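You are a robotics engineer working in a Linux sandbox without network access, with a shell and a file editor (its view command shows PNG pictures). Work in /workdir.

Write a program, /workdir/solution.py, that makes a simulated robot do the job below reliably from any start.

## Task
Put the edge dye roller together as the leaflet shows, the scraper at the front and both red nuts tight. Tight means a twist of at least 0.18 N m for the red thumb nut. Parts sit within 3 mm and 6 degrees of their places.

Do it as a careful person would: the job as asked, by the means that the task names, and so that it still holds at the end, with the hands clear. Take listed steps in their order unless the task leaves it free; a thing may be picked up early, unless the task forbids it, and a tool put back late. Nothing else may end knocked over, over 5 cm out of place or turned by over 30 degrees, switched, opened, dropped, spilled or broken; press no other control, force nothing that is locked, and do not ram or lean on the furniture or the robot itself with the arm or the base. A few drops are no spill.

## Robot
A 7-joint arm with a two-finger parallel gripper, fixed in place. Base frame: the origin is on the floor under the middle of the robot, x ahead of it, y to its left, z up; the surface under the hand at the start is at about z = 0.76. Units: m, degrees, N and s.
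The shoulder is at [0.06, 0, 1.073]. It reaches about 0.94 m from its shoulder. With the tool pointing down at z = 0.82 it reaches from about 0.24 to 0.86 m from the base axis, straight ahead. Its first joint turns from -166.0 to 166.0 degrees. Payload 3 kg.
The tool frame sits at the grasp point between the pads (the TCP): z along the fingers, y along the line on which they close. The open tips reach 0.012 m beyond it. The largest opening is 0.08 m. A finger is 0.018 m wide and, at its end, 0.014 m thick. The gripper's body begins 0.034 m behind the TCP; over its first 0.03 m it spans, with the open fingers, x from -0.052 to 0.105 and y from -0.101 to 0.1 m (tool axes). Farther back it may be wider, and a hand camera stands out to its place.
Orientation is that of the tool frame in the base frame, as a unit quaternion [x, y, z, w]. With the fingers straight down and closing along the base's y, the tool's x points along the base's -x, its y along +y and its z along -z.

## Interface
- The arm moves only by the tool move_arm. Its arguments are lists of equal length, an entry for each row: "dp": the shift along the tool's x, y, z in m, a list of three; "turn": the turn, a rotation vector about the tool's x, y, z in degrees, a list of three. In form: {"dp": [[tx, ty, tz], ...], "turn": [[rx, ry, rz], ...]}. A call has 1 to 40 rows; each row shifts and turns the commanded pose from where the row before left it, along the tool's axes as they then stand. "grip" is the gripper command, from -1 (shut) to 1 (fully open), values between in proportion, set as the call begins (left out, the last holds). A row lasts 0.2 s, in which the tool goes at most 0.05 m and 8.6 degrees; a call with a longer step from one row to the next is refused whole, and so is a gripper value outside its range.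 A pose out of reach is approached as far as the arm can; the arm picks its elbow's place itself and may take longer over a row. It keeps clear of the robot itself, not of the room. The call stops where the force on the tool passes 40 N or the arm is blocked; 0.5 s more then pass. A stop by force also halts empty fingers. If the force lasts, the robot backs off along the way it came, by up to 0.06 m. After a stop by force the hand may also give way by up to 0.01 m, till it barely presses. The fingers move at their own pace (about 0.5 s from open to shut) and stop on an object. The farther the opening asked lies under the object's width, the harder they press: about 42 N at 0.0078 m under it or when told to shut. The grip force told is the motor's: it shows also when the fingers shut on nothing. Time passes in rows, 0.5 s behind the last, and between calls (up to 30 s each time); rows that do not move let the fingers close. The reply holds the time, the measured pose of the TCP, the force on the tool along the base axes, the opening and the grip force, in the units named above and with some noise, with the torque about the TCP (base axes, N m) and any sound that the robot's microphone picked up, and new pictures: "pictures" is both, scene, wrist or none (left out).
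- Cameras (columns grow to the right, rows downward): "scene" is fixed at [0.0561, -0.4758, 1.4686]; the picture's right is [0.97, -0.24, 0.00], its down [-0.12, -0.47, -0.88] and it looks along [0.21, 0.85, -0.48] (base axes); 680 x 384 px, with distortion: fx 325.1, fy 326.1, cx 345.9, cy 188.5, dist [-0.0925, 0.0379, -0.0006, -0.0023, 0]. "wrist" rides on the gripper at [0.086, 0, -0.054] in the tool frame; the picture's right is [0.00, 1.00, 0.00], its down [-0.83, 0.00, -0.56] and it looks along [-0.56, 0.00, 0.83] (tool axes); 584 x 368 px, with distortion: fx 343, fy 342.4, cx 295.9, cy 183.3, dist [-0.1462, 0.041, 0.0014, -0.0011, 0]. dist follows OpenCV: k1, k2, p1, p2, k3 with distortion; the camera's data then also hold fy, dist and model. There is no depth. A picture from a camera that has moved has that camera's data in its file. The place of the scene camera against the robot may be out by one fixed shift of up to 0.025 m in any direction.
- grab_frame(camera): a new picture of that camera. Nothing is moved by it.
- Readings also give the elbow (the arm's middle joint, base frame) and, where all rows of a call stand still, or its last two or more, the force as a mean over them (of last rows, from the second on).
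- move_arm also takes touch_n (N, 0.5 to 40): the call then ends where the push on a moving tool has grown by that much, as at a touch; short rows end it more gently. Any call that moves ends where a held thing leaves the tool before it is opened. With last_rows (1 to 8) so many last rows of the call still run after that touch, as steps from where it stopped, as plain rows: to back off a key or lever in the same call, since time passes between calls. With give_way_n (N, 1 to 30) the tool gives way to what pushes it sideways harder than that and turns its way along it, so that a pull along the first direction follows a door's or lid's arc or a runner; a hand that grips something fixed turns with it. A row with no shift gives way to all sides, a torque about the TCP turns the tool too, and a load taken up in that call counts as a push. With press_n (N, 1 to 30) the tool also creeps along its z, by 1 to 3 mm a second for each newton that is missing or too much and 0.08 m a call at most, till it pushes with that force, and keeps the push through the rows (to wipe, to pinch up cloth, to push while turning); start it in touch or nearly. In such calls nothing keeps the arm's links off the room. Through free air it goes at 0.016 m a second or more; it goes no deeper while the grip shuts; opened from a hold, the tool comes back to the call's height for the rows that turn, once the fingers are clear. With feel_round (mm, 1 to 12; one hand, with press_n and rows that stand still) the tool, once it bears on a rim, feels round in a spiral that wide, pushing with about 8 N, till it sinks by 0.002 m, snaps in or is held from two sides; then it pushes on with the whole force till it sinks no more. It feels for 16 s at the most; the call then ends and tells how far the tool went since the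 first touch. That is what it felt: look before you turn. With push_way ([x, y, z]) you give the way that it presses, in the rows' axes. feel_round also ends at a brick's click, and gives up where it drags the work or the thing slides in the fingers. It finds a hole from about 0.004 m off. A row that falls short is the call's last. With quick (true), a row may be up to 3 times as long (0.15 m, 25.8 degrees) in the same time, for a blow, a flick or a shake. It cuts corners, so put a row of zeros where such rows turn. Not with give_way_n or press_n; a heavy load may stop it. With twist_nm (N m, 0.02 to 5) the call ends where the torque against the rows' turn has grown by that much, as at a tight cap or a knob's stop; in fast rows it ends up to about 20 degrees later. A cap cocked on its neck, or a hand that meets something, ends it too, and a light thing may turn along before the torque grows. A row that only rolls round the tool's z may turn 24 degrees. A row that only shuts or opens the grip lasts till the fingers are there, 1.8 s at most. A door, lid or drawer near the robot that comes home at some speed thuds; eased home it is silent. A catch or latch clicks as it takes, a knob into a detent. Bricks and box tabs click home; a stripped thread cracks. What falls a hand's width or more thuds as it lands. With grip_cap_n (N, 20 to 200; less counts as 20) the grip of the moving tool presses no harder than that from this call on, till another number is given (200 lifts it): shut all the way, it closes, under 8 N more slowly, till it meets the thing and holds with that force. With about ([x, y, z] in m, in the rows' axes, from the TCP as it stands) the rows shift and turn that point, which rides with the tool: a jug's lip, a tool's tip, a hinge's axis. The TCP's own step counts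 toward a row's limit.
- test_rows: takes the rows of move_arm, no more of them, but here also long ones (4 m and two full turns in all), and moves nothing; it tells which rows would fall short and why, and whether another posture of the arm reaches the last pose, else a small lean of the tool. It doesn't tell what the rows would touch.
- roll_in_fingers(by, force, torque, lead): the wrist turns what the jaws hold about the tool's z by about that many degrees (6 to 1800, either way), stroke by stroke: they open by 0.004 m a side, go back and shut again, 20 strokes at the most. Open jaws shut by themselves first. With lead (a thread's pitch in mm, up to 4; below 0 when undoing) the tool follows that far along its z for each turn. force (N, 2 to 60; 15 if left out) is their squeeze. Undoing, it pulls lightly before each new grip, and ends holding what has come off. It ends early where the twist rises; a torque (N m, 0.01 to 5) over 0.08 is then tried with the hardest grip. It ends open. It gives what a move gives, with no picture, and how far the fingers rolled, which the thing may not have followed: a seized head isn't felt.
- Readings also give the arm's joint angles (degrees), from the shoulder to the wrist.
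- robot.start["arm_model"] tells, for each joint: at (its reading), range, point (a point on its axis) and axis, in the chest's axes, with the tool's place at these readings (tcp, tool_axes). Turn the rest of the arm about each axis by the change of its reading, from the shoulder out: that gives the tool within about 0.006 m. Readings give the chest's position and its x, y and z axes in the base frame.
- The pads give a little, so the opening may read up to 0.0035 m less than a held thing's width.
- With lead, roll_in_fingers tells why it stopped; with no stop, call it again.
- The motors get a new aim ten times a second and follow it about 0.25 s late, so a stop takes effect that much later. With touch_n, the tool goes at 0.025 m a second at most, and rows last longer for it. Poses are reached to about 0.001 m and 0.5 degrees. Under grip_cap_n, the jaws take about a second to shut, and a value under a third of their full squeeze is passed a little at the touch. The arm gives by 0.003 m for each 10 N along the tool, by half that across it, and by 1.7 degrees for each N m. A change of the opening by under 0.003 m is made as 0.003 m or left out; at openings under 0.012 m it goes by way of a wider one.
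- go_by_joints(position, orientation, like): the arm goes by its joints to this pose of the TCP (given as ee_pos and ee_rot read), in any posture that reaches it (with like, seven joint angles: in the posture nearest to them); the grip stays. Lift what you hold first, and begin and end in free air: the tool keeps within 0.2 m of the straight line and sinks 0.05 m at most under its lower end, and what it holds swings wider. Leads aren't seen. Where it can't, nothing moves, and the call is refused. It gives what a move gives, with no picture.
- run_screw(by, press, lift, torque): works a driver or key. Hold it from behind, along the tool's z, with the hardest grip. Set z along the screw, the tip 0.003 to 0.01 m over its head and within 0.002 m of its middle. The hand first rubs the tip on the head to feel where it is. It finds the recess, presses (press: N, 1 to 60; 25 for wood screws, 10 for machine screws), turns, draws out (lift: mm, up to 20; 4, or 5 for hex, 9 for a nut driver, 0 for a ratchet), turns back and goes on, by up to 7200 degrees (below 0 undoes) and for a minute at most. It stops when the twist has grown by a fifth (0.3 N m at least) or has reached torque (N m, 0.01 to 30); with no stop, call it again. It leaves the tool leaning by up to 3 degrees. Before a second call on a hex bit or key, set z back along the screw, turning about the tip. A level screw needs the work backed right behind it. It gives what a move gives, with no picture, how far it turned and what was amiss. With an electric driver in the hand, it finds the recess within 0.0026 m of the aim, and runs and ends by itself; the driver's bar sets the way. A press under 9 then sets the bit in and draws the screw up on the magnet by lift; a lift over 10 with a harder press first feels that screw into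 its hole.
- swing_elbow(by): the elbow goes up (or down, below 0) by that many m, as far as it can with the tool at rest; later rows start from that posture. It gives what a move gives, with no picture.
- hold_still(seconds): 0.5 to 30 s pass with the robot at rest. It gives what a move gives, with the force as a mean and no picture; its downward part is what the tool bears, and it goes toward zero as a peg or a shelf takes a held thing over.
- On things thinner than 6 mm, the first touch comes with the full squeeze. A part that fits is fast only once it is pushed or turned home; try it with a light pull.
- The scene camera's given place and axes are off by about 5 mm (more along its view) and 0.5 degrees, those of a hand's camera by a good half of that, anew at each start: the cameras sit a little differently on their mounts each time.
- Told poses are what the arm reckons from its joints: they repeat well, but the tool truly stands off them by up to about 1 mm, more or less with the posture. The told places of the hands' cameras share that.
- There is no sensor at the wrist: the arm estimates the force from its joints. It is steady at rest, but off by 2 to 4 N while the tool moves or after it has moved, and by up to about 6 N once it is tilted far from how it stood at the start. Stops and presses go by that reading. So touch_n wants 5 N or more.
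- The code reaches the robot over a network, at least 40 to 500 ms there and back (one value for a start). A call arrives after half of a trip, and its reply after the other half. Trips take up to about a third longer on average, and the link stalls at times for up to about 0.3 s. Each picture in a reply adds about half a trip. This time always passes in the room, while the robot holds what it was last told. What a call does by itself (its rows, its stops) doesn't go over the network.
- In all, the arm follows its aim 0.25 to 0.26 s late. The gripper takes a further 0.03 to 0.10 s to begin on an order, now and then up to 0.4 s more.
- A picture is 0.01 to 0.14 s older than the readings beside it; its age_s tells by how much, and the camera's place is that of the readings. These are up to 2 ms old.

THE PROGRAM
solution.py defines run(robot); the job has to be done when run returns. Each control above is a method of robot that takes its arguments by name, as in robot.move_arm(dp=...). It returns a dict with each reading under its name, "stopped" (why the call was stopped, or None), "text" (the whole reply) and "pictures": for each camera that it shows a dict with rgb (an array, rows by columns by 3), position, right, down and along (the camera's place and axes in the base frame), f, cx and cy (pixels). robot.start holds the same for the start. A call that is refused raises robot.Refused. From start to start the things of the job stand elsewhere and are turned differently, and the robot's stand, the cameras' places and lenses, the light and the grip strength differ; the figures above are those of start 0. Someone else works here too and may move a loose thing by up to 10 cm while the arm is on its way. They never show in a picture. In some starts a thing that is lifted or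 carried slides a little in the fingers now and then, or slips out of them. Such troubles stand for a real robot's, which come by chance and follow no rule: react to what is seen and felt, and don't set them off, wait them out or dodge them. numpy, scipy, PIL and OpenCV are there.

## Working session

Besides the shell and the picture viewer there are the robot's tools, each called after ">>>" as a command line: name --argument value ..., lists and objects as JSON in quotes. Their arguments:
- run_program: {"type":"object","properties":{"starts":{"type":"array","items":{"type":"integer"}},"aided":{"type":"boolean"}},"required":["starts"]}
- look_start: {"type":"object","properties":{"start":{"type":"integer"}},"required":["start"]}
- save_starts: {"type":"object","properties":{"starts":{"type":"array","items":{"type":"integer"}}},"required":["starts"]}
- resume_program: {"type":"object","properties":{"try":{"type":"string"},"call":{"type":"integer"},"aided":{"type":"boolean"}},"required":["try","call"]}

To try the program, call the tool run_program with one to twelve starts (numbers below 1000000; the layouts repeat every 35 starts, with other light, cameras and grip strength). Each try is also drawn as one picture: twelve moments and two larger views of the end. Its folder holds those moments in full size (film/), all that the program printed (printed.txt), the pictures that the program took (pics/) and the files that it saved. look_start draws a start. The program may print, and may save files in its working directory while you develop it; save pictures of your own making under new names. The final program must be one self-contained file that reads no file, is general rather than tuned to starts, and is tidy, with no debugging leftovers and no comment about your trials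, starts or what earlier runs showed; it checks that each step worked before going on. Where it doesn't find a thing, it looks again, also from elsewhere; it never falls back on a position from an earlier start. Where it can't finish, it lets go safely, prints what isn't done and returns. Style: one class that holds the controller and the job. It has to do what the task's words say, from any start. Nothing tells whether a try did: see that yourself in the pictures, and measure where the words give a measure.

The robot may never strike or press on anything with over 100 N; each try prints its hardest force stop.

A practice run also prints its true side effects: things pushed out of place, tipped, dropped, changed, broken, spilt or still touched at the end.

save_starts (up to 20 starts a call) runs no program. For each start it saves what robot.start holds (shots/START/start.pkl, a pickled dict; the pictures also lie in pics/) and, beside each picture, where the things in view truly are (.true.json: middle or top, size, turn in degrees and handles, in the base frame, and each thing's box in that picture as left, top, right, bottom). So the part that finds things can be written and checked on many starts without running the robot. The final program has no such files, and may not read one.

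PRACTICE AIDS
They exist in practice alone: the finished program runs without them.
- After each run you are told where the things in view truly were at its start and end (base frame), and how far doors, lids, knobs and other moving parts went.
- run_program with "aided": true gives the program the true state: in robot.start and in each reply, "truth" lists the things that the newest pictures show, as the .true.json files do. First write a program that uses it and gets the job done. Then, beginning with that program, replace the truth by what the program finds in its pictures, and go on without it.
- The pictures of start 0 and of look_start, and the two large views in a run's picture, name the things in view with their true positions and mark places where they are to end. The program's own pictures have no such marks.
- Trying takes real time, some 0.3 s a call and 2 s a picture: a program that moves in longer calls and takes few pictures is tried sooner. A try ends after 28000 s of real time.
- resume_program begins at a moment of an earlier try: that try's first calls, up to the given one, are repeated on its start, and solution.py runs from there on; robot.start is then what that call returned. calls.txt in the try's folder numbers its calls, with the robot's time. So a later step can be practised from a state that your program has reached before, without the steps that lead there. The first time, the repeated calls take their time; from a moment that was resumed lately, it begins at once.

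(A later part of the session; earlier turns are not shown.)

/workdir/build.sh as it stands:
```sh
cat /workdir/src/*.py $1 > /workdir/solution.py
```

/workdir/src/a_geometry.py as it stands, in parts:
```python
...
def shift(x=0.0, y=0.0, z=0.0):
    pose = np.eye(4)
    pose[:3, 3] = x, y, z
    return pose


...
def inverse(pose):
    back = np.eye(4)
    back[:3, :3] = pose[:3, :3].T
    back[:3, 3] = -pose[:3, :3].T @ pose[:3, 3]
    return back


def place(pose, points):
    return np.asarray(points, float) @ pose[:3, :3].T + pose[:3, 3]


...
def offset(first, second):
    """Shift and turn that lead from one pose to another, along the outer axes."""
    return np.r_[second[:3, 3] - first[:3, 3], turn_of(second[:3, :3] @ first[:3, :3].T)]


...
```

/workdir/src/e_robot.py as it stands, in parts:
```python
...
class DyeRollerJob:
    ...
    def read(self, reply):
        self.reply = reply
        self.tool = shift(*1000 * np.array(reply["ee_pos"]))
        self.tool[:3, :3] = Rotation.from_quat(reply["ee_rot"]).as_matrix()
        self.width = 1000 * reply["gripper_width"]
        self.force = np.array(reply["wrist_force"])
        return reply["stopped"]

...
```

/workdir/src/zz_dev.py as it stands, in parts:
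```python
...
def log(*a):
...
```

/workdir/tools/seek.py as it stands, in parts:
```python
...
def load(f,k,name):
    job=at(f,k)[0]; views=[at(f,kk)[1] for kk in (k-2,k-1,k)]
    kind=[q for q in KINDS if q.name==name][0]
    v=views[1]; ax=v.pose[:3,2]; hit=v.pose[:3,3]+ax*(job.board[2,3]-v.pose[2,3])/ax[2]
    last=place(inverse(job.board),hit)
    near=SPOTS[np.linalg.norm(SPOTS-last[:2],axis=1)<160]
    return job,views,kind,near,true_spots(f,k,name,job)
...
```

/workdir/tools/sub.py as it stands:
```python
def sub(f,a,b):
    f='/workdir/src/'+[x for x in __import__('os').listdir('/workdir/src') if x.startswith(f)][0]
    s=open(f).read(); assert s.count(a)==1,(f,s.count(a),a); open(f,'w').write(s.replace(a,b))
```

View /workdir/runs/037_start88/film.png

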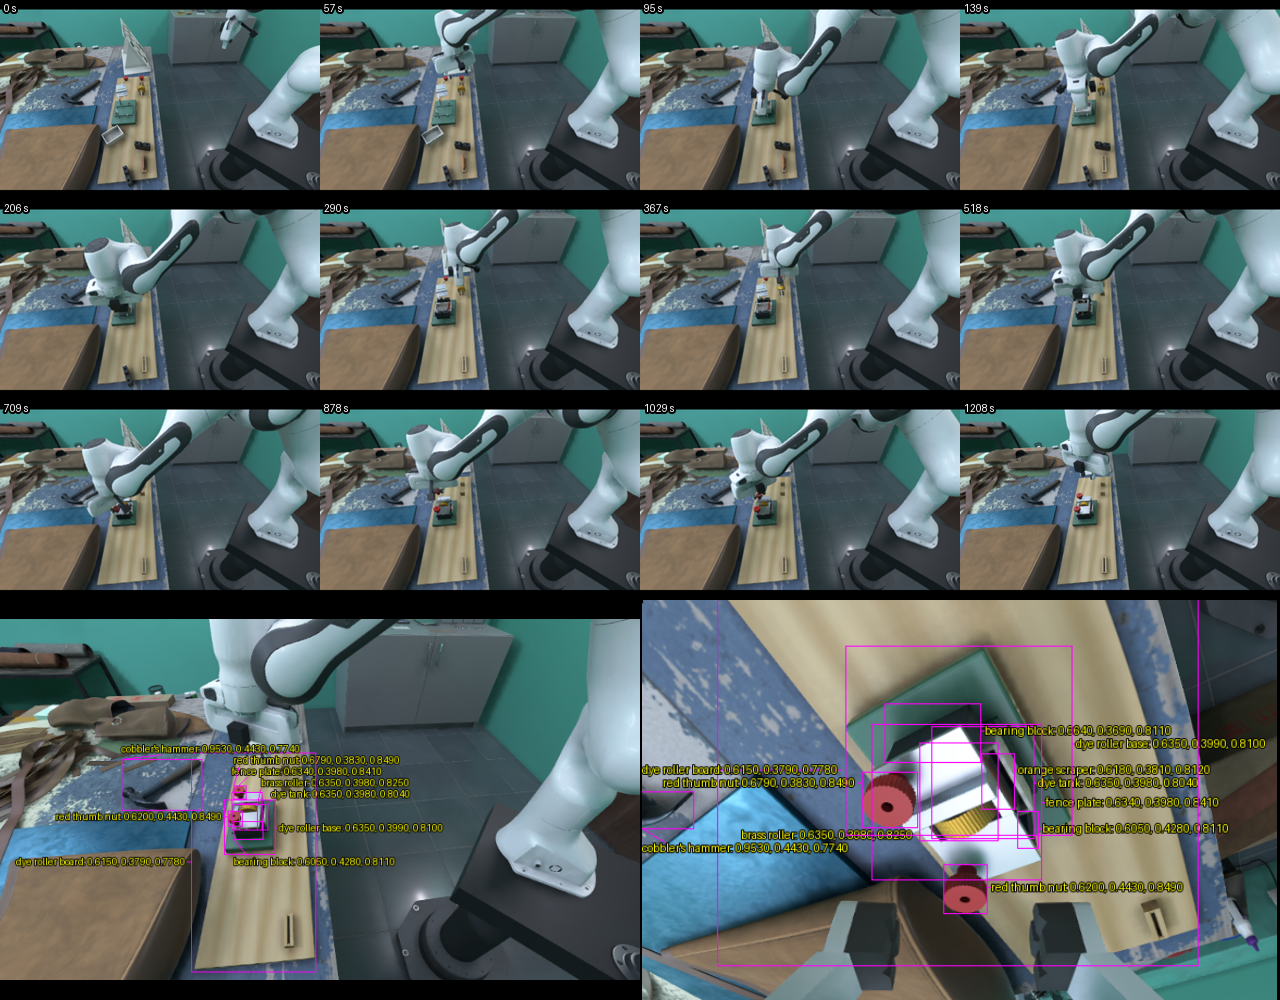

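```bash
cd /workdir; grep -h "stroke\|  nut" runs/037_start88/log.txt | tail -50 | cut -c1-110; tail -12 runs/037_start88/log.txt | cut -c1-150
```

```text
[c358 p97]   nut 0.6 [-42.06  20.48   1.07 838.59]
[c363 p97] stroke 180.35 26.5 32.5 [-1.6  4.6 -0.4] -0.06
[c366 p98]   nut 0.61 [-42.09  20.41   0.73 837.97]
[c368 p98] stroke 179.88 26.5 33.4 [-1.2  3.1  0.9] 0.0
[c371 p99]   nut 0.61 [-42.04  20.58   0.31 837.66]
[c374 p99] stroke 180.0 26.5 33.0 [-0.7  5.9  1.6] -0.04
[c377 p100]   nut 0.61 [-42.28  20.39  -0.03 837.52]
[c382 p100] stroke 180.11 26.8 33.3 [-0.4  4.3  3.3] -0.13
[c385 p101]   nut 0.61 [-42.05  20.33  -0.06 837.65]
[c390 p101] stroke 2.41 26.5 33.1 [1.  6.6 1.1] -0.27
[c421 p109] stroke 0 31
[c424 p110]   nut 0.55 [ 42.05  20.39   5.93 843.07]
[c426 p111]   nut 0.58 [ 42.69  20.78   6.71 843.8 ]
[c429 p111] stroke 179.88 27.3 33.1 [2.7 4.3 0.4] -0.12
[c432 p112]   nut 0.58 [ 42.75  20.77   6.35 842.97]
[c437 p112] stroke 180.57 27.3 32.6 [-1.7  1.5 -2.5] -0.16
[c440 p113]   nut 0.58 [ 42.93  20.96   6.12 842.63]
[c443 p113] stroke 180.11 27.0 33.2 [ 2.3  4.2 -0.1] -0.11
[c446 p114]   nut 0.6 [ 42.81  20.82   5.47 842.2 ]
[c449 p114] stroke 180.8 27.0 32.5 [3.1 5.8 0.7] -0.21
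[c452 p115]   nut 0.59 [ 42.85  20.92   4.99 841.77]
[c457 p115] stroke 180.46 27.0 33.2 [0.1 5.2 0.4] -0.13
[c460 p116]   nut 0.57 [ 42.84  20.91   4.44 841.18]
[c464 p116] stroke 180.35 26.8 32.7 [ 2.   5.1 -1.1] -0.14
[c467 p117]   nut 0.58 [ 42.78  20.86   3.91 840.65]
[c470 p117] stroke 180.46 26.5 32.3 [2.1 7.1 0. ] -0.06
[c473 p118]   nut 0.57 [ 42.84  20.89   3.4  840.06]
[c478 p118] stroke 180.11 26.5 32.7 [-2.   4.3 -2.4] -0.02
[c481 p119]   nut 0.59 [ 42.76  20.89   2.84 839.68]
[c486 p119] stroke 179.77 26.5 33.2 [1.3 3.7 1.4] -0.06
[c489 p120]   nut 0.59 [ 42.75  20.84   2.34 839.13]
[c491 p120] stroke 180.34 26.5 33.4 [-2.5  4.6 -0.5] -0.22
[c494 p121]   nut 0.58 [ 42.76  20.82   1.82 838.58]
[c499 p121] stroke 180.0 26.5 33.1 [ 2.5  7.1 -0.6] -0.07
[c502 p122]   nut 0.57 [ 42.76  20.85   1.31 838.11]
[c507 p122] stroke 179.77 26.5 32.9 [-2.5  3.4 -0.5] 0.09
[c510 p123]   nut 0.58 [ 42.74  20.84   0.87 837.48]
[c514 p123] stroke 179.66 26.8 33.2 [-2.2  3.  -1.5] 0.24
[c517 p124]   nut 0.57 [ 42.96  20.95   1.29 837.46]
[c522 p124] stroke 180.0 26.5 33.1 [ 0.3  5.9 -1.4] 0.31
[c525 p125]   nut 0.56 [ 42.62  20.65   0.71 837.25]
[c530 p125] stroke 0.81 26.8 32.5 [-0.3  1.3 -0.4] -0.15
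[c533 p125] stroke 0 31
[c536 p126]   nut 0.6 [-42.17  20.41  -0.17 837.36]
[c538 p127]   nut 0.61 [-42.08  20.6   -0.08 837.66]
[c543 p127] stroke 180.11 26.8 32.7 [-1.   4.7  0.6] -0.08
[c546 p128]   nut 0.6 [-42.09  20.64  -0.07 837.55]
[c551 p128] stroke 179.19 26.8 33.0 [-1.8  6.  -1.7] -0.1
[c554 p129]   nut 0.6 [-42.09  20.64  -0.06 837.58]
[c558 p129] stroke 7.35 26.5 32.9 [ 0.1  0.6 -0.5] -0.37
[c554 p129]   nut 0.6 [-42.09  20.64  -0.06 837.58]
[c558 p129]    stopped: stopped in row 3: the torque grew by the amount asked; the commanded pose is now the measured one [ 0.1  0.6 -0.5]
[c558 p129] stroke 7.35 26.5 32.9 [ 0.1  0.6 -0.5] -0.37
[c567 p132]   base 0.64 [ 0.27  0.5   0.01  0.19 -0.15  0.02]
[c567 p132] sits dye tank 0.61 0.61 [ 0.19 -0.7   0.23  0.36 -0.03  0.05] [ 0.3  -0.75  0.65  0.45 -0.35 -0.  ]
[c567 p132] sits scraper 0.55 0.53 [ 0.19 -0.25 -0.09 -0.05  0.35 -0.1 ] [-1.42 -4.51  2.5  -2.31  0.03 -0.95]
[c567 p132] sits bearing block 0.62 0.63 [-0.14 -0.53  0.09  0.1   0.17 -0.52] [-0.2  -0.58  0.21  0.16  0.36 -0.63]
[c567 p132] sits bearing block 0.53 0.52 [-0.36 -0.04 -0.13 -0.18  0.11  0.06] [-0.6   0.19  0.42  0.44  0.51 -0.04]
[c567 p132] sits fence plate 0.66 0.66 [-0.4  -0.27 -0.2   0.31 -0.06  0.1 ] [-0.4  -0.26 -0.2   0.31 -0.06  0.1 ]
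[c567 p132] sits thumb nut 0.69 0.69 [ 0.24 -0.13 -0.57  0.13 -0.17 -0.  ] [ 0.35 -0.09 -0.67  0.15 -0.29  0.08]
[c567 p132] sits thumb nut 0.69 0.69 [ 0.13 -0.    0.15  0.41 -0.01 -0.  ] [ 0.15  0.05  0.18  0.59 -0.07  0.  ]
[c567 p132] sits roller 0.6 0.61 [ 0.11 -1.03 -0.22  0.06  0.05 -0.01] [ 0.49 -1.54 -0.24 -0.98 -0.95 -0.89]
```

>>> run_program --starts '[102,103,104,105,106,107,108,109,110,111,112,114]'

```text
start 102: the program ran to its end; ended at 1143 s after 519 calls; force stops 0; side effects: none; picture: runs/038_start102/film.png
truly, at the start (base frame, m): dye tank middle [0.402, 0.316, 0.784], turned 46.0 degrees; orange scraper middle [0.288, 0.486, 0.788], turned -45.0 degrees; bearing block middle [0.315, 0.546, 0.791], turned 119.0 degrees; bearing block middle [0.348, 0.598, 0.791], turned -136.0 degrees; brass roller middle [0.519, 0.238, 0.791], turned -53.0 degrees; fence plate middle [0.694, 0.225, 0.777], turned -135.0 degrees; red thumb nut middle [0.666, 0.115, 0.781], turned -45.0 degrees; red thumb nut middle [0.735, 0.153, 0.781], turned 165.0 degrees; dye roller board middle [0.514, 0.345, 0.778], turned -45.0 degrees; dye roller base middle [0.535, 0.366, 0.81], turned -45.0 degrees
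truly, at the end (base frame, m): dye tank middle [0.535, 0.369, 0.804], turned -45.0 degrees; orange scraper middle [0.517, 0.352, 0.812], turned -45.0 degrees; bearing block middle [0.564, 0.339, 0.811], turned 135.0 degrees; bearing block middle [0.505, 0.399, 0.811], turned 135.0 degrees; brass roller middle [0.534, 0.37, 0.825], turned -45.0 degrees; fence plate middle [0.535, 0.369, 0.841], turned -45.0 degrees; red thumb nut middle [0.519, 0.412, 0.849], turned -66.0 degrees; red thumb nut middle [0.578, 0.353, 0.849], turned 149.0 degrees; dye roller base middle [0.534, 0.368, 0.81], turned -45.0 degrees; dye roller board middle [0.513, 0.346, 0.778], turned -45.0 degrees; cobbler's hammer middle [0.847, 0.408, 0.774], turned -84.0 degrees
The dye roller is assembled.

start 103: the program ran to its end; ended at 1137 s after 526 calls; force stops 0; side effects: none; picture: runs/038_start103/film.png
truly, at the start (base frame, m): dye tank middle [0.479, 0.31, 0.784], turned -148.0 degrees; orange scraper middle [0.394, 0.451, 0.788], turned -45.0 degrees; bearing block middle [0.534, 0.394, 0.791], turned -155.0 degrees; bearing block middle [0.421, 0.405, 0.791], turned -37.0 degrees; brass roller middle [0.701, 0.15, 0.794], turned -45.0 degrees; fence plate middle [0.794, 0.199, 0.777], turned 27.0 degrees; red thumb nut middle [0.758, 0.092, 0.781], turned -60.0 degrees; red thumb nut middle [0.846, 0.147, 0.781], turned -45.0 degrees; dye roller board middle [0.62, 0.309, 0.778], turned -45.0 degrees; dye roller base middle [0.641, 0.33, 0.81], turned -45.0 degrees
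truly, at the end (base frame, m): dye tank middle [0.637, 0.327, 0.804], turned -44.0 degrees; orange scraper middle [0.62, 0.309, 0.812], turned -44.0 degrees; bearing block middle [0.608, 0.356, 0.811], turned 135.0 degrees; bearing block middle [0.667, 0.298, 0.811], turned -44.0 degrees; brass roller middle [0.638, 0.326, 0.825], turned -44.0 degrees; fence plate middle [0.637, 0.326, 0.841], turned -44.0 degrees; red thumb nut middle [0.621, 0.371, 0.849], turned -56.0 degrees; red thumb nut middle [0.681, 0.312, 0.849], turned -98.0 degrees; dye roller base middle [0.637, 0.327, 0.81], turned -44.0 degrees; dye roller board middle [0.619, 0.306, 0.778], turned -45.0 degrees; cobbler's hammer middle [0.953, 0.372, 0.774], turned -84.0 degrees
The dye roller is assembled.

start 104: the program ran to its end; ended at 1119 s after 523 calls; force stops 0; side effects: none; picture: runs/038_start104/film.png
truly, at the start (base frame, m): dye tank middle [0.489, 0.553, 0.784], turned 136.0 degrees; orange scraper middle [0.394, 0.592, 0.788], turned -45.0 degrees; bearing block middle [0.502, 0.668, 0.791], turned 74.0 degrees; bearing block middle [0.53, 0.432, 0.791], turned 120.0 degrees; brass roller middle [0.689, 0.297, 0.791], turned 39.0 degrees; fence plate middle [0.776, 0.366, 0.777], turned -45.0 degrees; red thumb nut middle [0.772, 0.221, 0.781], turned -45.0 degrees; red thumb nut middle [0.824, 0.251, 0.781], turned -143.0 degrees
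truly, at the end (base frame, m): dye tank middle [0.638, 0.467, 0.804], turned -45.0 degrees; orange scraper middle [0.622, 0.448, 0.812], turned -45.0 degrees; bearing block middle [0.608, 0.496, 0.811], turned 135.0 degrees; bearing block middle [0.668, 0.437, 0.811], turned 135.0 degrees; brass roller middle [0.638, 0.466, 0.825], turned 135.0 degrees; fence plate middle [0.638, 0.466, 0.841], turned -44.0 degrees; red thumb nut middle [0.622, 0.511, 0.849], turned -65.0 degrees; red thumb nut middle [0.682, 0.452, 0.849], turned -160.0 degrees; dye roller base middle [0.638, 0.467, 0.81], turned -45.0 degrees; dye roller board middle [0.62, 0.447, 0.778], turned -45.0 degrees; cobbler's hammer middle [0.953, 0.513, 0.774], turned -84.0 degrees
The dye roller is assembled.

start 105: the program ran to its end; ended at 1258 s after 571 calls; force stops 0; side effects: none; picture: runs/038_start105/film.png
truly, at the start (base frame, m): dye tank middle [0.36, 0.613, 0.784], turned -19.0 degrees; orange scraper middle [0.323, 0.521, 0.788], turned -45.0 degrees; bearing block middle [0.264, 0.52, 0.791], turned -121.0 degrees; bearing block middle [0.366, 0.456, 0.791], turned 68.0 degrees; brass roller middle [0.631, 0.221, 0.794], turned -45.0 degrees; fence plate middle [0.705, 0.295, 0.777], turned -45.0 degrees; red thumb nut middle [0.702, 0.158, 0.781], turned -121.0 degrees; red thumb nut middle [0.776, 0.217, 0.781], turned -45.0 degrees
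truly, at the end (base frame, m): dye tank middle [0.572, 0.406, 0.804], turned -45.0 degrees; orange scraper middle [0.555, 0.388, 0.812], turned -45.0 degrees; bearing block middle [0.602, 0.375, 0.811], turned 135.0 degrees; bearing block middle [0.542, 0.435, 0.811], turned 135.0 degrees; brass roller middle [0.572, 0.406, 0.825], turned -45.0 degrees; fence plate middle [0.572, 0.406, 0.841], turned -45.0 degrees; red thumb nut middle [0.556, 0.449, 0.849], turned -143.0 degrees; red thumb nut middle [0.615, 0.389, 0.849], turned -67.0 degrees; dye roller base middle [0.572, 0.405, 0.81], turned -45.0 degrees; dye roller board middle [0.55, 0.383, 0.778], turned -45.0 degrees; cobbler's hammer middle [0.882, 0.443, 0.774], turned -84.0 degrees
[c155 p49] MISHAP the roller sticks
[c232 p74] MISHAP the thumb nut is not where it was
The dye roller is assembled.

start 106: the program ran to its end; ended at 1101 s after 532 calls; force stops 0; side effects: none; picture: runs/038_start106/film.png
truly, at the start (base frame, m): dye tank middle [0.621, 0.326, 0.784], turned 40.0 degrees; orange scraper middle [0.429, 0.557, 0.788], turned -45.0 degrees; bearing block middle [0.531, 0.466, 0.791], turned -34.0 degrees; bearing block middle [0.503, 0.589, 0.791], turned -45.0 degrees; brass roller middle [0.737, 0.256, 0.794], turned -45.0 degrees; fence plate middle [0.811, 0.331, 0.777], turned -45.0 degrees; red thumb nut middle [0.807, 0.186, 0.781], turned -45.0 degrees; red thumb nut middle [0.882, 0.253, 0.781], turned -45.0 degrees; dye roller board middle [0.655, 0.415, 0.778], turned -45.0 degrees; dye roller base middle [0.677, 0.437, 0.81], turned -45.0 degrees
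truly, at the end (base frame, m): dye tank middle [0.675, 0.435, 0.804], turned -46.0 degrees; orange scraper middle [0.657, 0.418, 0.812], turned -46.0 degrees; bearing block middle [0.645, 0.465, 0.811], turned -46.0 degrees; bearing block middle [0.704, 0.405, 0.811], turned -46.0 degrees; brass roller middle [0.675, 0.436, 0.825], turned -46.0 degrees; fence plate middle [0.675, 0.435, 0.841], turned -46.0 degrees; red thumb nut middle [0.659, 0.479, 0.849], turned -66.0 degrees; red thumb nut middle [0.718, 0.419, 0.849], turned -129.0 degrees; dye roller base middle [0.674, 0.435, 0.81], turned -46.0 degrees; dye roller board middle [0.654, 0.414, 0.778], turned -45.0 degrees; cobbler's hammer middle [0.988, 0.478, 0.774], turned -84.0 degrees
[c339 p90] MISHAP the thumb nut is not where it was
The dye roller is assembled.

start 107: the program ran to its end; ended at 1232 s after 519 calls; force stops 0; side effects: none; picture: runs/038_start107/film.png
truly, at the start (base frame, m): dye tank middle [0.438, 0.263, 0.783], turned 42.0 degrees; orange scraper middle [0.288, 0.486, 0.788], turned -45.0 degrees; bearing block middle [0.305, 0.566, 0.791], turned -28.0 degrees; bearing block middle [0.334, 0.442, 0.791], turned 124.0 degrees; brass roller middle [0.595, 0.186, 0.794], turned -45.0 degrees; fence plate middle [0.67, 0.26, 0.777], turned -45.0 degrees; red thumb nut middle [0.671, 0.135, 0.781], turned -43.0 degrees; red thumb nut middle [0.74, 0.182, 0.781], turned -45.0 degrees; dye roller board middle [0.514, 0.345, 0.778], turned -45.0 degrees; dye roller base middle [0.535, 0.366, 0.81], turned -45.0 degrees
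truly, at the end (base frame, m): dye tank middle [0.535, 0.362, 0.804], turned -45.0 degrees; orange scraper middle [0.517, 0.345, 0.812], turned -45.0 degrees; bearing block middle [0.505, 0.392, 0.811], turned -45.0 degrees; bearing block middle [0.565, 0.333, 0.811], turned 135.0 degrees; brass roller middle [0.535, 0.363, 0.825], turned -45.0 degrees; fence plate middle [0.536, 0.362, 0.841], turned -45.0 degrees; red thumb nut middle [0.519, 0.406, 0.849], turned -65.0 degrees; red thumb nut middle [0.579, 0.347, 0.849], turned -80.0 degrees; dye roller base middle [0.535, 0.362, 0.81], turned -45.0 degrees; dye roller board middle [0.514, 0.342, 0.778], turned -45.0 degrees; cobbler's hammer middle [0.847, 0.408, 0.774], turned -84.0 degrees
The dye roller is assembled.

start 108: the program ran to its end; ended at 1352 s after 596 calls; force stops 0; side effects: none; picture: runs/038_start108/film.png
truly, at the start (base frame, m): dye tank middle [0.528, 0.212, 0.784], turned -169.0 degrees; orange scraper middle [0.358, 0.415, 0.788], turned -45.0 degrees; bearing block middle [0.49, 0.422, 0.791], turned -93.0 degrees; bearing block middle [0.369, 0.543, 0.767], turned 129.0 degrees; brass roller middle [0.666, 0.115, 0.794], turned -45.0 degrees; fence plate middle [0.74, 0.189, 0.777], turned -45.0 degrees; red thumb nut middle [0.737, 0.044, 0.781], turned -45.0 degrees; red thumb nut middle [0.811, 0.111, 0.781], turned -45.0 degrees; dye roller board middle [0.585, 0.274, 0.778], turned -45.0 degrees; dye roller base middle [0.606, 0.295, 0.81], turned -45.0 degrees
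truly, at the end (base frame, m): dye tank middle [0.608, 0.299, 0.804], turned -45.0 degrees; orange scraper middle [0.591, 0.282, 0.812], turned -45.0 degrees; bearing block middle [0.579, 0.329, 0.811], turned -45.0 degrees; bearing block middle [0.637, 0.27, 0.811], turned 135.0 degrees; brass roller middle [0.608, 0.3, 0.825], turned -45.0 degrees; fence plate middle [0.608, 0.3, 0.841], turned -45.0 degrees; red thumb nut middle [0.652, 0.283, 0.849], turned -73.0 degrees; red thumb nut middle [0.593, 0.343, 0.849], turned -47.0 degrees; dye roller base middle [0.608, 0.299, 0.81], turned -45.0 degrees; dye roller board middle [0.586, 0.276, 0.778], turned -45.0 degrees; cobbler's hammer middle [0.918, 0.337, 0.774], turned -84.0 degrees
[c111 p38] PARK bearing block 59.77 51 [-13.92   1.46  21.9  -66.34  73.68 -73.68] [-241.47  -99.35   18.99 -110.29   29.74  110.29]
The dye roller is assembled.

start 109: the program ran to its end; ended at 1200 s after 575 calls; force stops 0; side effects: none; picture: runs/038_start109/film.png
truly, at the start (base frame, m): dye tank middle [0.556, 0.395, 0.784], turned 114.0 degrees; orange scraper middle [0.429, 0.556, 0.788], turned -45.0 degrees; bearing block middle [0.421, 0.489, 0.789], turned 104.0 degrees; bearing block middle [0.445, 0.628, 0.791], turned -146.0 degrees; brass roller middle [0.737, 0.256, 0.794], turned -45.0 degrees; fence plate middle [0.811, 0.33, 0.777], turned -45.0 degrees; red thumb nut middle [0.808, 0.185, 0.781], turned -45.0 degrees; red thumb nut middle [0.851, 0.206, 0.781], turned -67.0 degrees; dye roller board middle [0.655, 0.415, 0.778], turned -45.0 degrees; dye roller base middle [0.677, 0.436, 0.81], turned -45.0 degrees
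truly, at the end (base frame, m): dye tank middle [0.682, 0.443, 0.804], turned -46.0 degrees; orange scraper middle [0.665, 0.426, 0.812], turned -46.0 degrees; bearing block middle [0.711, 0.412, 0.811], turned -46.0 degrees; bearing block middle [0.653, 0.472, 0.811], turned 134.0 degrees; brass roller middle [0.683, 0.443, 0.825], turned -46.0 degrees; fence plate middle [0.683, 0.443, 0.841], turned -46.0 degrees; red thumb nut middle [0.667, 0.486, 0.849], turned -78.0 degrees; red thumb nut middle [0.726, 0.426, 0.849], turned -51.0 degrees; dye roller base middle [0.682, 0.442, 0.81], turned -46.0 degrees; dye roller board middle [0.659, 0.419, 0.778], turned -45.0 degrees; cobbler's hammer middle [0.988, 0.478, 0.774], turned -84.0 degrees
[c352 p89] MISHAP the thumb nut is not where it was
[c379 p100] PARK thumb nut 46.54 34.6 [-10.28   3.74  20.65  16.74  94.92 -15.07] [-118.74 -125.81    6.2   -72.96   45.52  134.63]
The dye roller is assembled.

start 110: the program ran to its end; ended at 1502 s after 796 calls; force stops 0; side effects: none; picture: runs/038_start110/film.png
truly, at the start (base frame, m): dye tank middle [0.857, 0.03, 0.784], turned -90.0 degrees; orange scraper middle [0.747, 0.14, 0.788], turned -90.0 degrees; bearing block middle [0.705, -0.028, 0.791], turned -177.0 degrees; bearing block middle [0.804, 0.097, 0.791], turned -66.0 degrees; brass roller middle [0.752, -0.29, 0.794], turned -90.0 degrees; fence plate middle [0.867, -0.303, 0.777], turned -170.0 degrees; red thumb nut middle [0.752, -0.39, 0.781], turned -90.0 degrees; red thumb nut middle [0.852, -0.395, 0.781], turned -90.0 degrees
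truly, at the end (base frame, m): dye tank middle [0.832, -0.121, 0.804], turned -90.0 degrees; orange scraper middle [0.807, -0.122, 0.812], turned -90.0 degrees; bearing block middle [0.832, -0.162, 0.811], turned 90.0 degrees; bearing block middle [0.831, -0.079, 0.811], turned -90.0 degrees; brass roller middle [0.832, -0.121, 0.825], turned -90.0 degrees; fence plate middle [0.831, -0.121, 0.841], turned -90.0 degrees; red thumb nut middle [0.851, -0.079, 0.849], turned -109.0 degrees; red thumb nut middle [0.851, -0.163, 0.849], turned -17.0 degrees; dye roller base middle [0.831, -0.121, 0.81], turned -90.0 degrees; dye roller board middle [0.804, -0.121, 0.778], turned -90.0 degrees; cobbler's hammer middle [1.087, -0.311, 0.774], turned -129.0 degrees
[c31 p12] MISHAP the dye tank slipped out of the fingers
[c204 p68] PARK fence plate 49.64 29 [  17.9   -21.     22.12 -110.4  -110.4   -29.58] [-260.2    -7.39    0.29    0.      0.    -30.22]
The dye roller is assembled.

start 111: the program ran to its end; ended at 1382 s after 541 calls; force stops 0; side effects: none; picture: runs/038_start111/film.png
truly, at the start (base frame, m): dye tank middle [0.521, 0.432, 0.784], turned 176.0 degrees; orange scraper middle [0.429, 0.486, 0.788], turned -45.0 degrees; bearing block middle [0.479, 0.514, 0.791], turned -76.0 degrees; bearing block middle [0.618, 0.471, 0.791], turned 180.0 degrees; brass roller middle [0.737, 0.185, 0.794], turned -45.0 degrees; fence plate middle [0.822, 0.287, 0.777], turned -128.0 degrees; red thumb nut middle [0.808, 0.115, 0.781], turned -45.0 degrees; red thumb nut middle [0.88, 0.164, 0.781], turned 9.0 degrees; dye roller board middle [0.655, 0.344, 0.778], turned -45.0 degrees
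truly, at the end (base frame, m): dye tank middle [0.672, 0.363, 0.804], turned -45.0 degrees; orange scraper middle [0.655, 0.346, 0.812], turned -45.0 degrees; bearing block middle [0.702, 0.334, 0.811], turned -45.0 degrees; bearing block middle [0.642, 0.393, 0.811], turned 135.0 degrees; brass roller middle [0.673, 0.364, 0.825], turned -45.0 degrees; fence plate middle [0.672, 0.363, 0.841], turned -44.0 degrees; red thumb nut middle [0.656, 0.407, 0.849], turned -74.0 degrees; red thumb nut middle [0.716, 0.348, 0.849], turned -68.0 degrees; dye roller base middle [0.672, 0.363, 0.81], turned -45.0 degrees; dye roller board middle [0.653, 0.343, 0.778], turned -45.0 degrees; cobbler's hammer middle [0.988, 0.407, 0.774], turned -84.0 degrees
[c345 p90] MISHAP the thumb nut is not where it was
The dye roller is assembled.

start 112: the program ran to its end; ended at 1217 s after 542 calls; force stops 0; side effects: none; picture: runs/038_start112/film.png
truly, at the start (base frame, m): dye tank middle [0.594, 0.522, 0.784], turned 122.0 degrees; orange scraper middle [0.465, 0.521, 0.788], turned -45.0 degrees; bearing block middle [0.593, 0.307, 0.788], turned -27.0 degrees; bearing block middle [0.498, 0.411, 0.789], turned -32.0 degrees; brass roller middle [0.772, 0.221, 0.794], turned -45.0 degrees; fence plate middle [0.868, 0.277, 0.777], turned -145.0 degrees; red thumb nut middle [0.843, 0.15, 0.781], turned -45.0 degrees; red thumb nut middle [0.917, 0.217, 0.781], turned -45.0 degrees
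truly, at the end (base frame, m): dye tank middle [0.708, 0.396, 0.804], turned -44.0 degrees; orange scraper middle [0.69, 0.378, 0.812], turned -44.0 degrees; bearing block middle [0.678, 0.425, 0.811], turned -44.0 degrees; bearing block middle [0.738, 0.367, 0.811], turned -44.0 degrees; brass roller middle [0.708, 0.395, 0.825], turned -44.0 degrees; fence plate middle [0.707, 0.396, 0.841], turned -44.0 degrees; red thumb nut middle [0.691, 0.44, 0.849], turned -60.0 degrees; red thumb nut middle [0.752, 0.382, 0.849], turned -85.0 degrees; dye roller base middle [0.708, 0.397, 0.81], turned -44.0 degrees; dye roller board middle [0.691, 0.377, 0.778], turned -45.0 degrees; cobbler's hammer middle [1.024, 0.443, 0.774], turned -84.0 degrees
The dye roller is assembled.

start 114: the program ran to its end; ended at 1315 s after 533 calls; force stops 0; side effects: none; picture: runs/038_start114/film.png
truly, at the start (base frame, m): dye tank middle [0.532, 0.49, 0.784], turned 147.0 degrees; orange scraper middle [0.358, 0.486, 0.788], turned -45.0 degrees; bearing block middle [0.4, 0.403, 0.791], turned -43.0 degrees; bearing block middle [0.375, 0.525, 0.791], turned -158.0 degrees; brass roller middle [0.666, 0.186, 0.794], turned -45.0 degrees; fence plate middle [0.754, 0.285, 0.777], turned 152.0 degrees; red thumb nut middle [0.737, 0.115, 0.781], turned -45.0 degrees; red thumb nut middle [0.811, 0.182, 0.781], turned -45.0 degrees; dye roller board middle [0.585, 0.345, 0.778], turned -45.0 degrees; dye roller base middle [0.606, 0.366, 0.81], turned -45.0 degrees
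truly, at the end (base frame, m): dye tank middle [0.6, 0.358, 0.804], turned -46.0 degrees; orange scraper middle [0.583, 0.341, 0.812], turned -46.0 degrees; bearing block middle [0.571, 0.388, 0.811], turned -46.0 degrees; bearing block middle [0.63, 0.328, 0.811], turned 134.0 degrees; brass roller middle [0.601, 0.357, 0.825], turned -46.0 degrees; fence plate middle [0.601, 0.358, 0.841], turned -46.0 degrees; red thumb nut middle [0.644, 0.342, 0.849], turned -81.0 degrees; red thumb nut middle [0.585, 0.403, 0.849], turned -69.0 degrees; dye roller base middle [0.6, 0.359, 0.81], turned -46.0 degrees; dye roller board middle [0.583, 0.341, 0.778], turned -45.0 degrees; cobbler's hammer middle [0.918, 0.408, 0.774], turned -84.0 degrees
The dye roller is assembled.
```

```bash
cd /workdir/tools; export OMP_NUM_THREADS=1 OPENBLAS_NUM_THREADS=1; cat > /tmp/a.py <<'E'
from dev import *
import re
for f in sorted(glob.glob('/workdir/runs/03[78]_*')):
    T=pickle.load(open(f+'/trace.pkl','rb'))
    L=open(f+'/log.txt').read().splitlines()
    marks=[int(re.match(r'\[c\d+ p(\d+)',l).group(1)) for l in L if re.search(r'\] (stroke -?\d+ \d+$|plan thumb|plan fence|plan bearing)',l)]
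    tags=[l.split('] ')[1][:10] for l in L if re.search(r'\] (stroke -?\d+ \d+$|plan thumb|plan fence|plan bearing)',l)]
    b0=T[10]['base']
    print(f[-8:],' | '.join(f"{t[:9]} {np.round(offset(np.eye(4),inverse(b0)@T[min(m,len(T)-1)]['base'])[[0,1,5]]).astype(int)}" for t,m in zip(tags+['end'],marks+[9999]) if t[:4]!='plan' or 'thumb' in t))
E
PYTHONPATH=.:$PYTHONPATH python /tmp/a.py
```

```text
start101 plan thum [0 0 0] | stroke 0  [0 0 0] | plan thum [ 0  2 -1] | stroke 0  [ 0  2 -1] | stroke 0  [-1  4 -1] | end [0 5 0]
_start88 plan thum [-4 -2 -1] | stroke 0  [-4 -3 -1] | plan thum [-4 -4  0] | stroke 0  [-4 -4  0] | stroke 0  [-3 -6 -1] | end [-3 -6 -1]
_start91 plan thum [0 0 0] | plan thum [0 0 0] | plan thum [0 0 0] | stroke 0  [0 0 0] | plan thum [-1  2 -1] | stroke 0  [-1  3 -1] | stroke 0  [-2  5  0] | end [-2  6  0]
_start94 plan thum [-1  0  0] | plan thum [0 1 0] | stroke 0  [2 1 0] | plan thum [-1  1  0] | stroke 0  [-2  1  0] | stroke 0  [-1  3  0] | end [-1  3  0]
_start95 plan thum [0 0 0] | stroke 0  [0 1 0] | plan thum [-1  4 -1] | stroke 0  [-1  4 -1] | stroke 0  [-2  6  0] | end [-1  8  0]
_start97 plan thum [0 0 0] | stroke 0  [1 1 0] | plan thum [1 2 0] | stroke 0  [1 2 0] | stroke 0  [2 3 0] | end [2 4 0]
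_start98 plan thum [0 0 0] | stroke 0  [0 0 0] | plan thum [-1  4  0] | stroke 0  [ 0  2 -2] | stroke 0  [ 0  6 -2] | end [ 1  7 -1]
_start99 plan thum [0 0 0] | stroke 0  [1 0 0] | plan thum [ 0 -2  1] | stroke 0  [ 1 -2  1] | stroke 0  [ 1 -3  0] | end [ 2 -2  0]
start102 plan thum [0 0 0] | stroke 0  [1 0 0] | plan thum [-1  1  0] | stroke 0  [-2  1 -1] | stroke 0  [-3  1  0] | end [-2  2  0]
start103 plan thum [-1  0  0] | stroke 0  [1 0 0] | plan thum [-1 -2  1] | stroke 0  [-1 -3  1] | stroke 0  [-1 -5  1] | end [ 0 -4  1]
start104 plan thum [0 0 0] | stroke 0  [0 0 0] | plan thum [-1 -3  2] | stroke 0  [ 0 -3  2] | stroke 0  [ 0 -6  1] | end [ 1 -6  0]
start105 plan thum [0 0 0] | plan thum [0 0 0] | stroke 0  [0 0 0] | plan thum [-1  1  0] | stroke 0  [-1  2  0] | stroke 0  [-2  3  0] | end [-2  3  0]
start106 plan thum [0 0 0] | stroke 0  [1 0 0] | plan thum [0 0 0] | plan thum [ 0 -1  0] | stroke 0  [ 0 -1  0] | stroke 0  [-1 -2 -1] | end [-1 -2 -1]
start107 plan thum [-1  0  1] | stroke 0  [1 0 0] | plan thum [ 1 -2  1] | stroke 0  [ 2 -1  1] | stroke 0  [ 1 -3  0] | end [ 2 -3  0]
start108 plan thum [0 0 0] | stroke 0  [0 0 0] | plan thum [-1  1  0] | stroke 0  [-1  3  0] | stroke 0  [-2  4  0] | end [-1  4  0]
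start109 plan thum [0 0 0] | stroke 0  [0 0 0] | plan thum [-1  4 -1] | plan thum [-1  4 -1] | stroke 0  [-2  4 -1] | stroke 0  [-1  8 -1] | end [0 9 0]
start110 plan thum [-1  0  0] | stroke 0  [1 0 0] | plan thum [-1 -4  1] | stroke 4  [-1 -4  2] | stroke 0  [ 0 -6  0] | end [ 0 -6  0]
start111 plan thum [-1  0  0] | stroke 0  [0 0 1] | plan thum [-2 -3  1] | plan thum [-1 -2  1] | stroke 0  [-1 -2  1] | stroke 0  [-3 -6  0] | end [-2 -5  1]
start112 plan thum [-1  0  0] | stroke 0  [1 1 0] | plan thum [-1 -3  2] | stroke 0  [-1 -3  2] | stroke 0  [ 0 -6  1] | end [ 0 -6  0]
start114 plan thum [1 0 0] | stroke 0  [1 1 0] | plan thum [ 0 -4  1] | stroke 0  [ 0 -4  2] | stroke 0  [ 1 -9 -1] | end [ 2 -8 -1]
```

```bash
cd /workdir/tools; cat > /tmp/e.py <<'E'
from sub import sub
sub('h_','''        """Look at a nut on its stud: the stud's axis, and the nut's height above the floor."""
''','''        """Look at a nut on its stud: the axis to turn it about, and the nut's height above the floor.

        The axis is set a little toward the base's first place, so that the strokes do not walk the loose base away."""
''')
sub('h_','''        return self.base.pose @ shift(x, y), pose[2, 3]
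''','''        way_back = place(self.board, (x, y, 0)) - place(self.base.pose, (x, y, 0))
        return shift(*np.clip(way_back[:2], -0.8, 0.8)) @ self.base.pose @ shift(x, y), pose[2, 3]
''')
E
PYTHONPATH=. python /tmp/e.py; cd ..; sh build.sh
```

```text
(no output)
```

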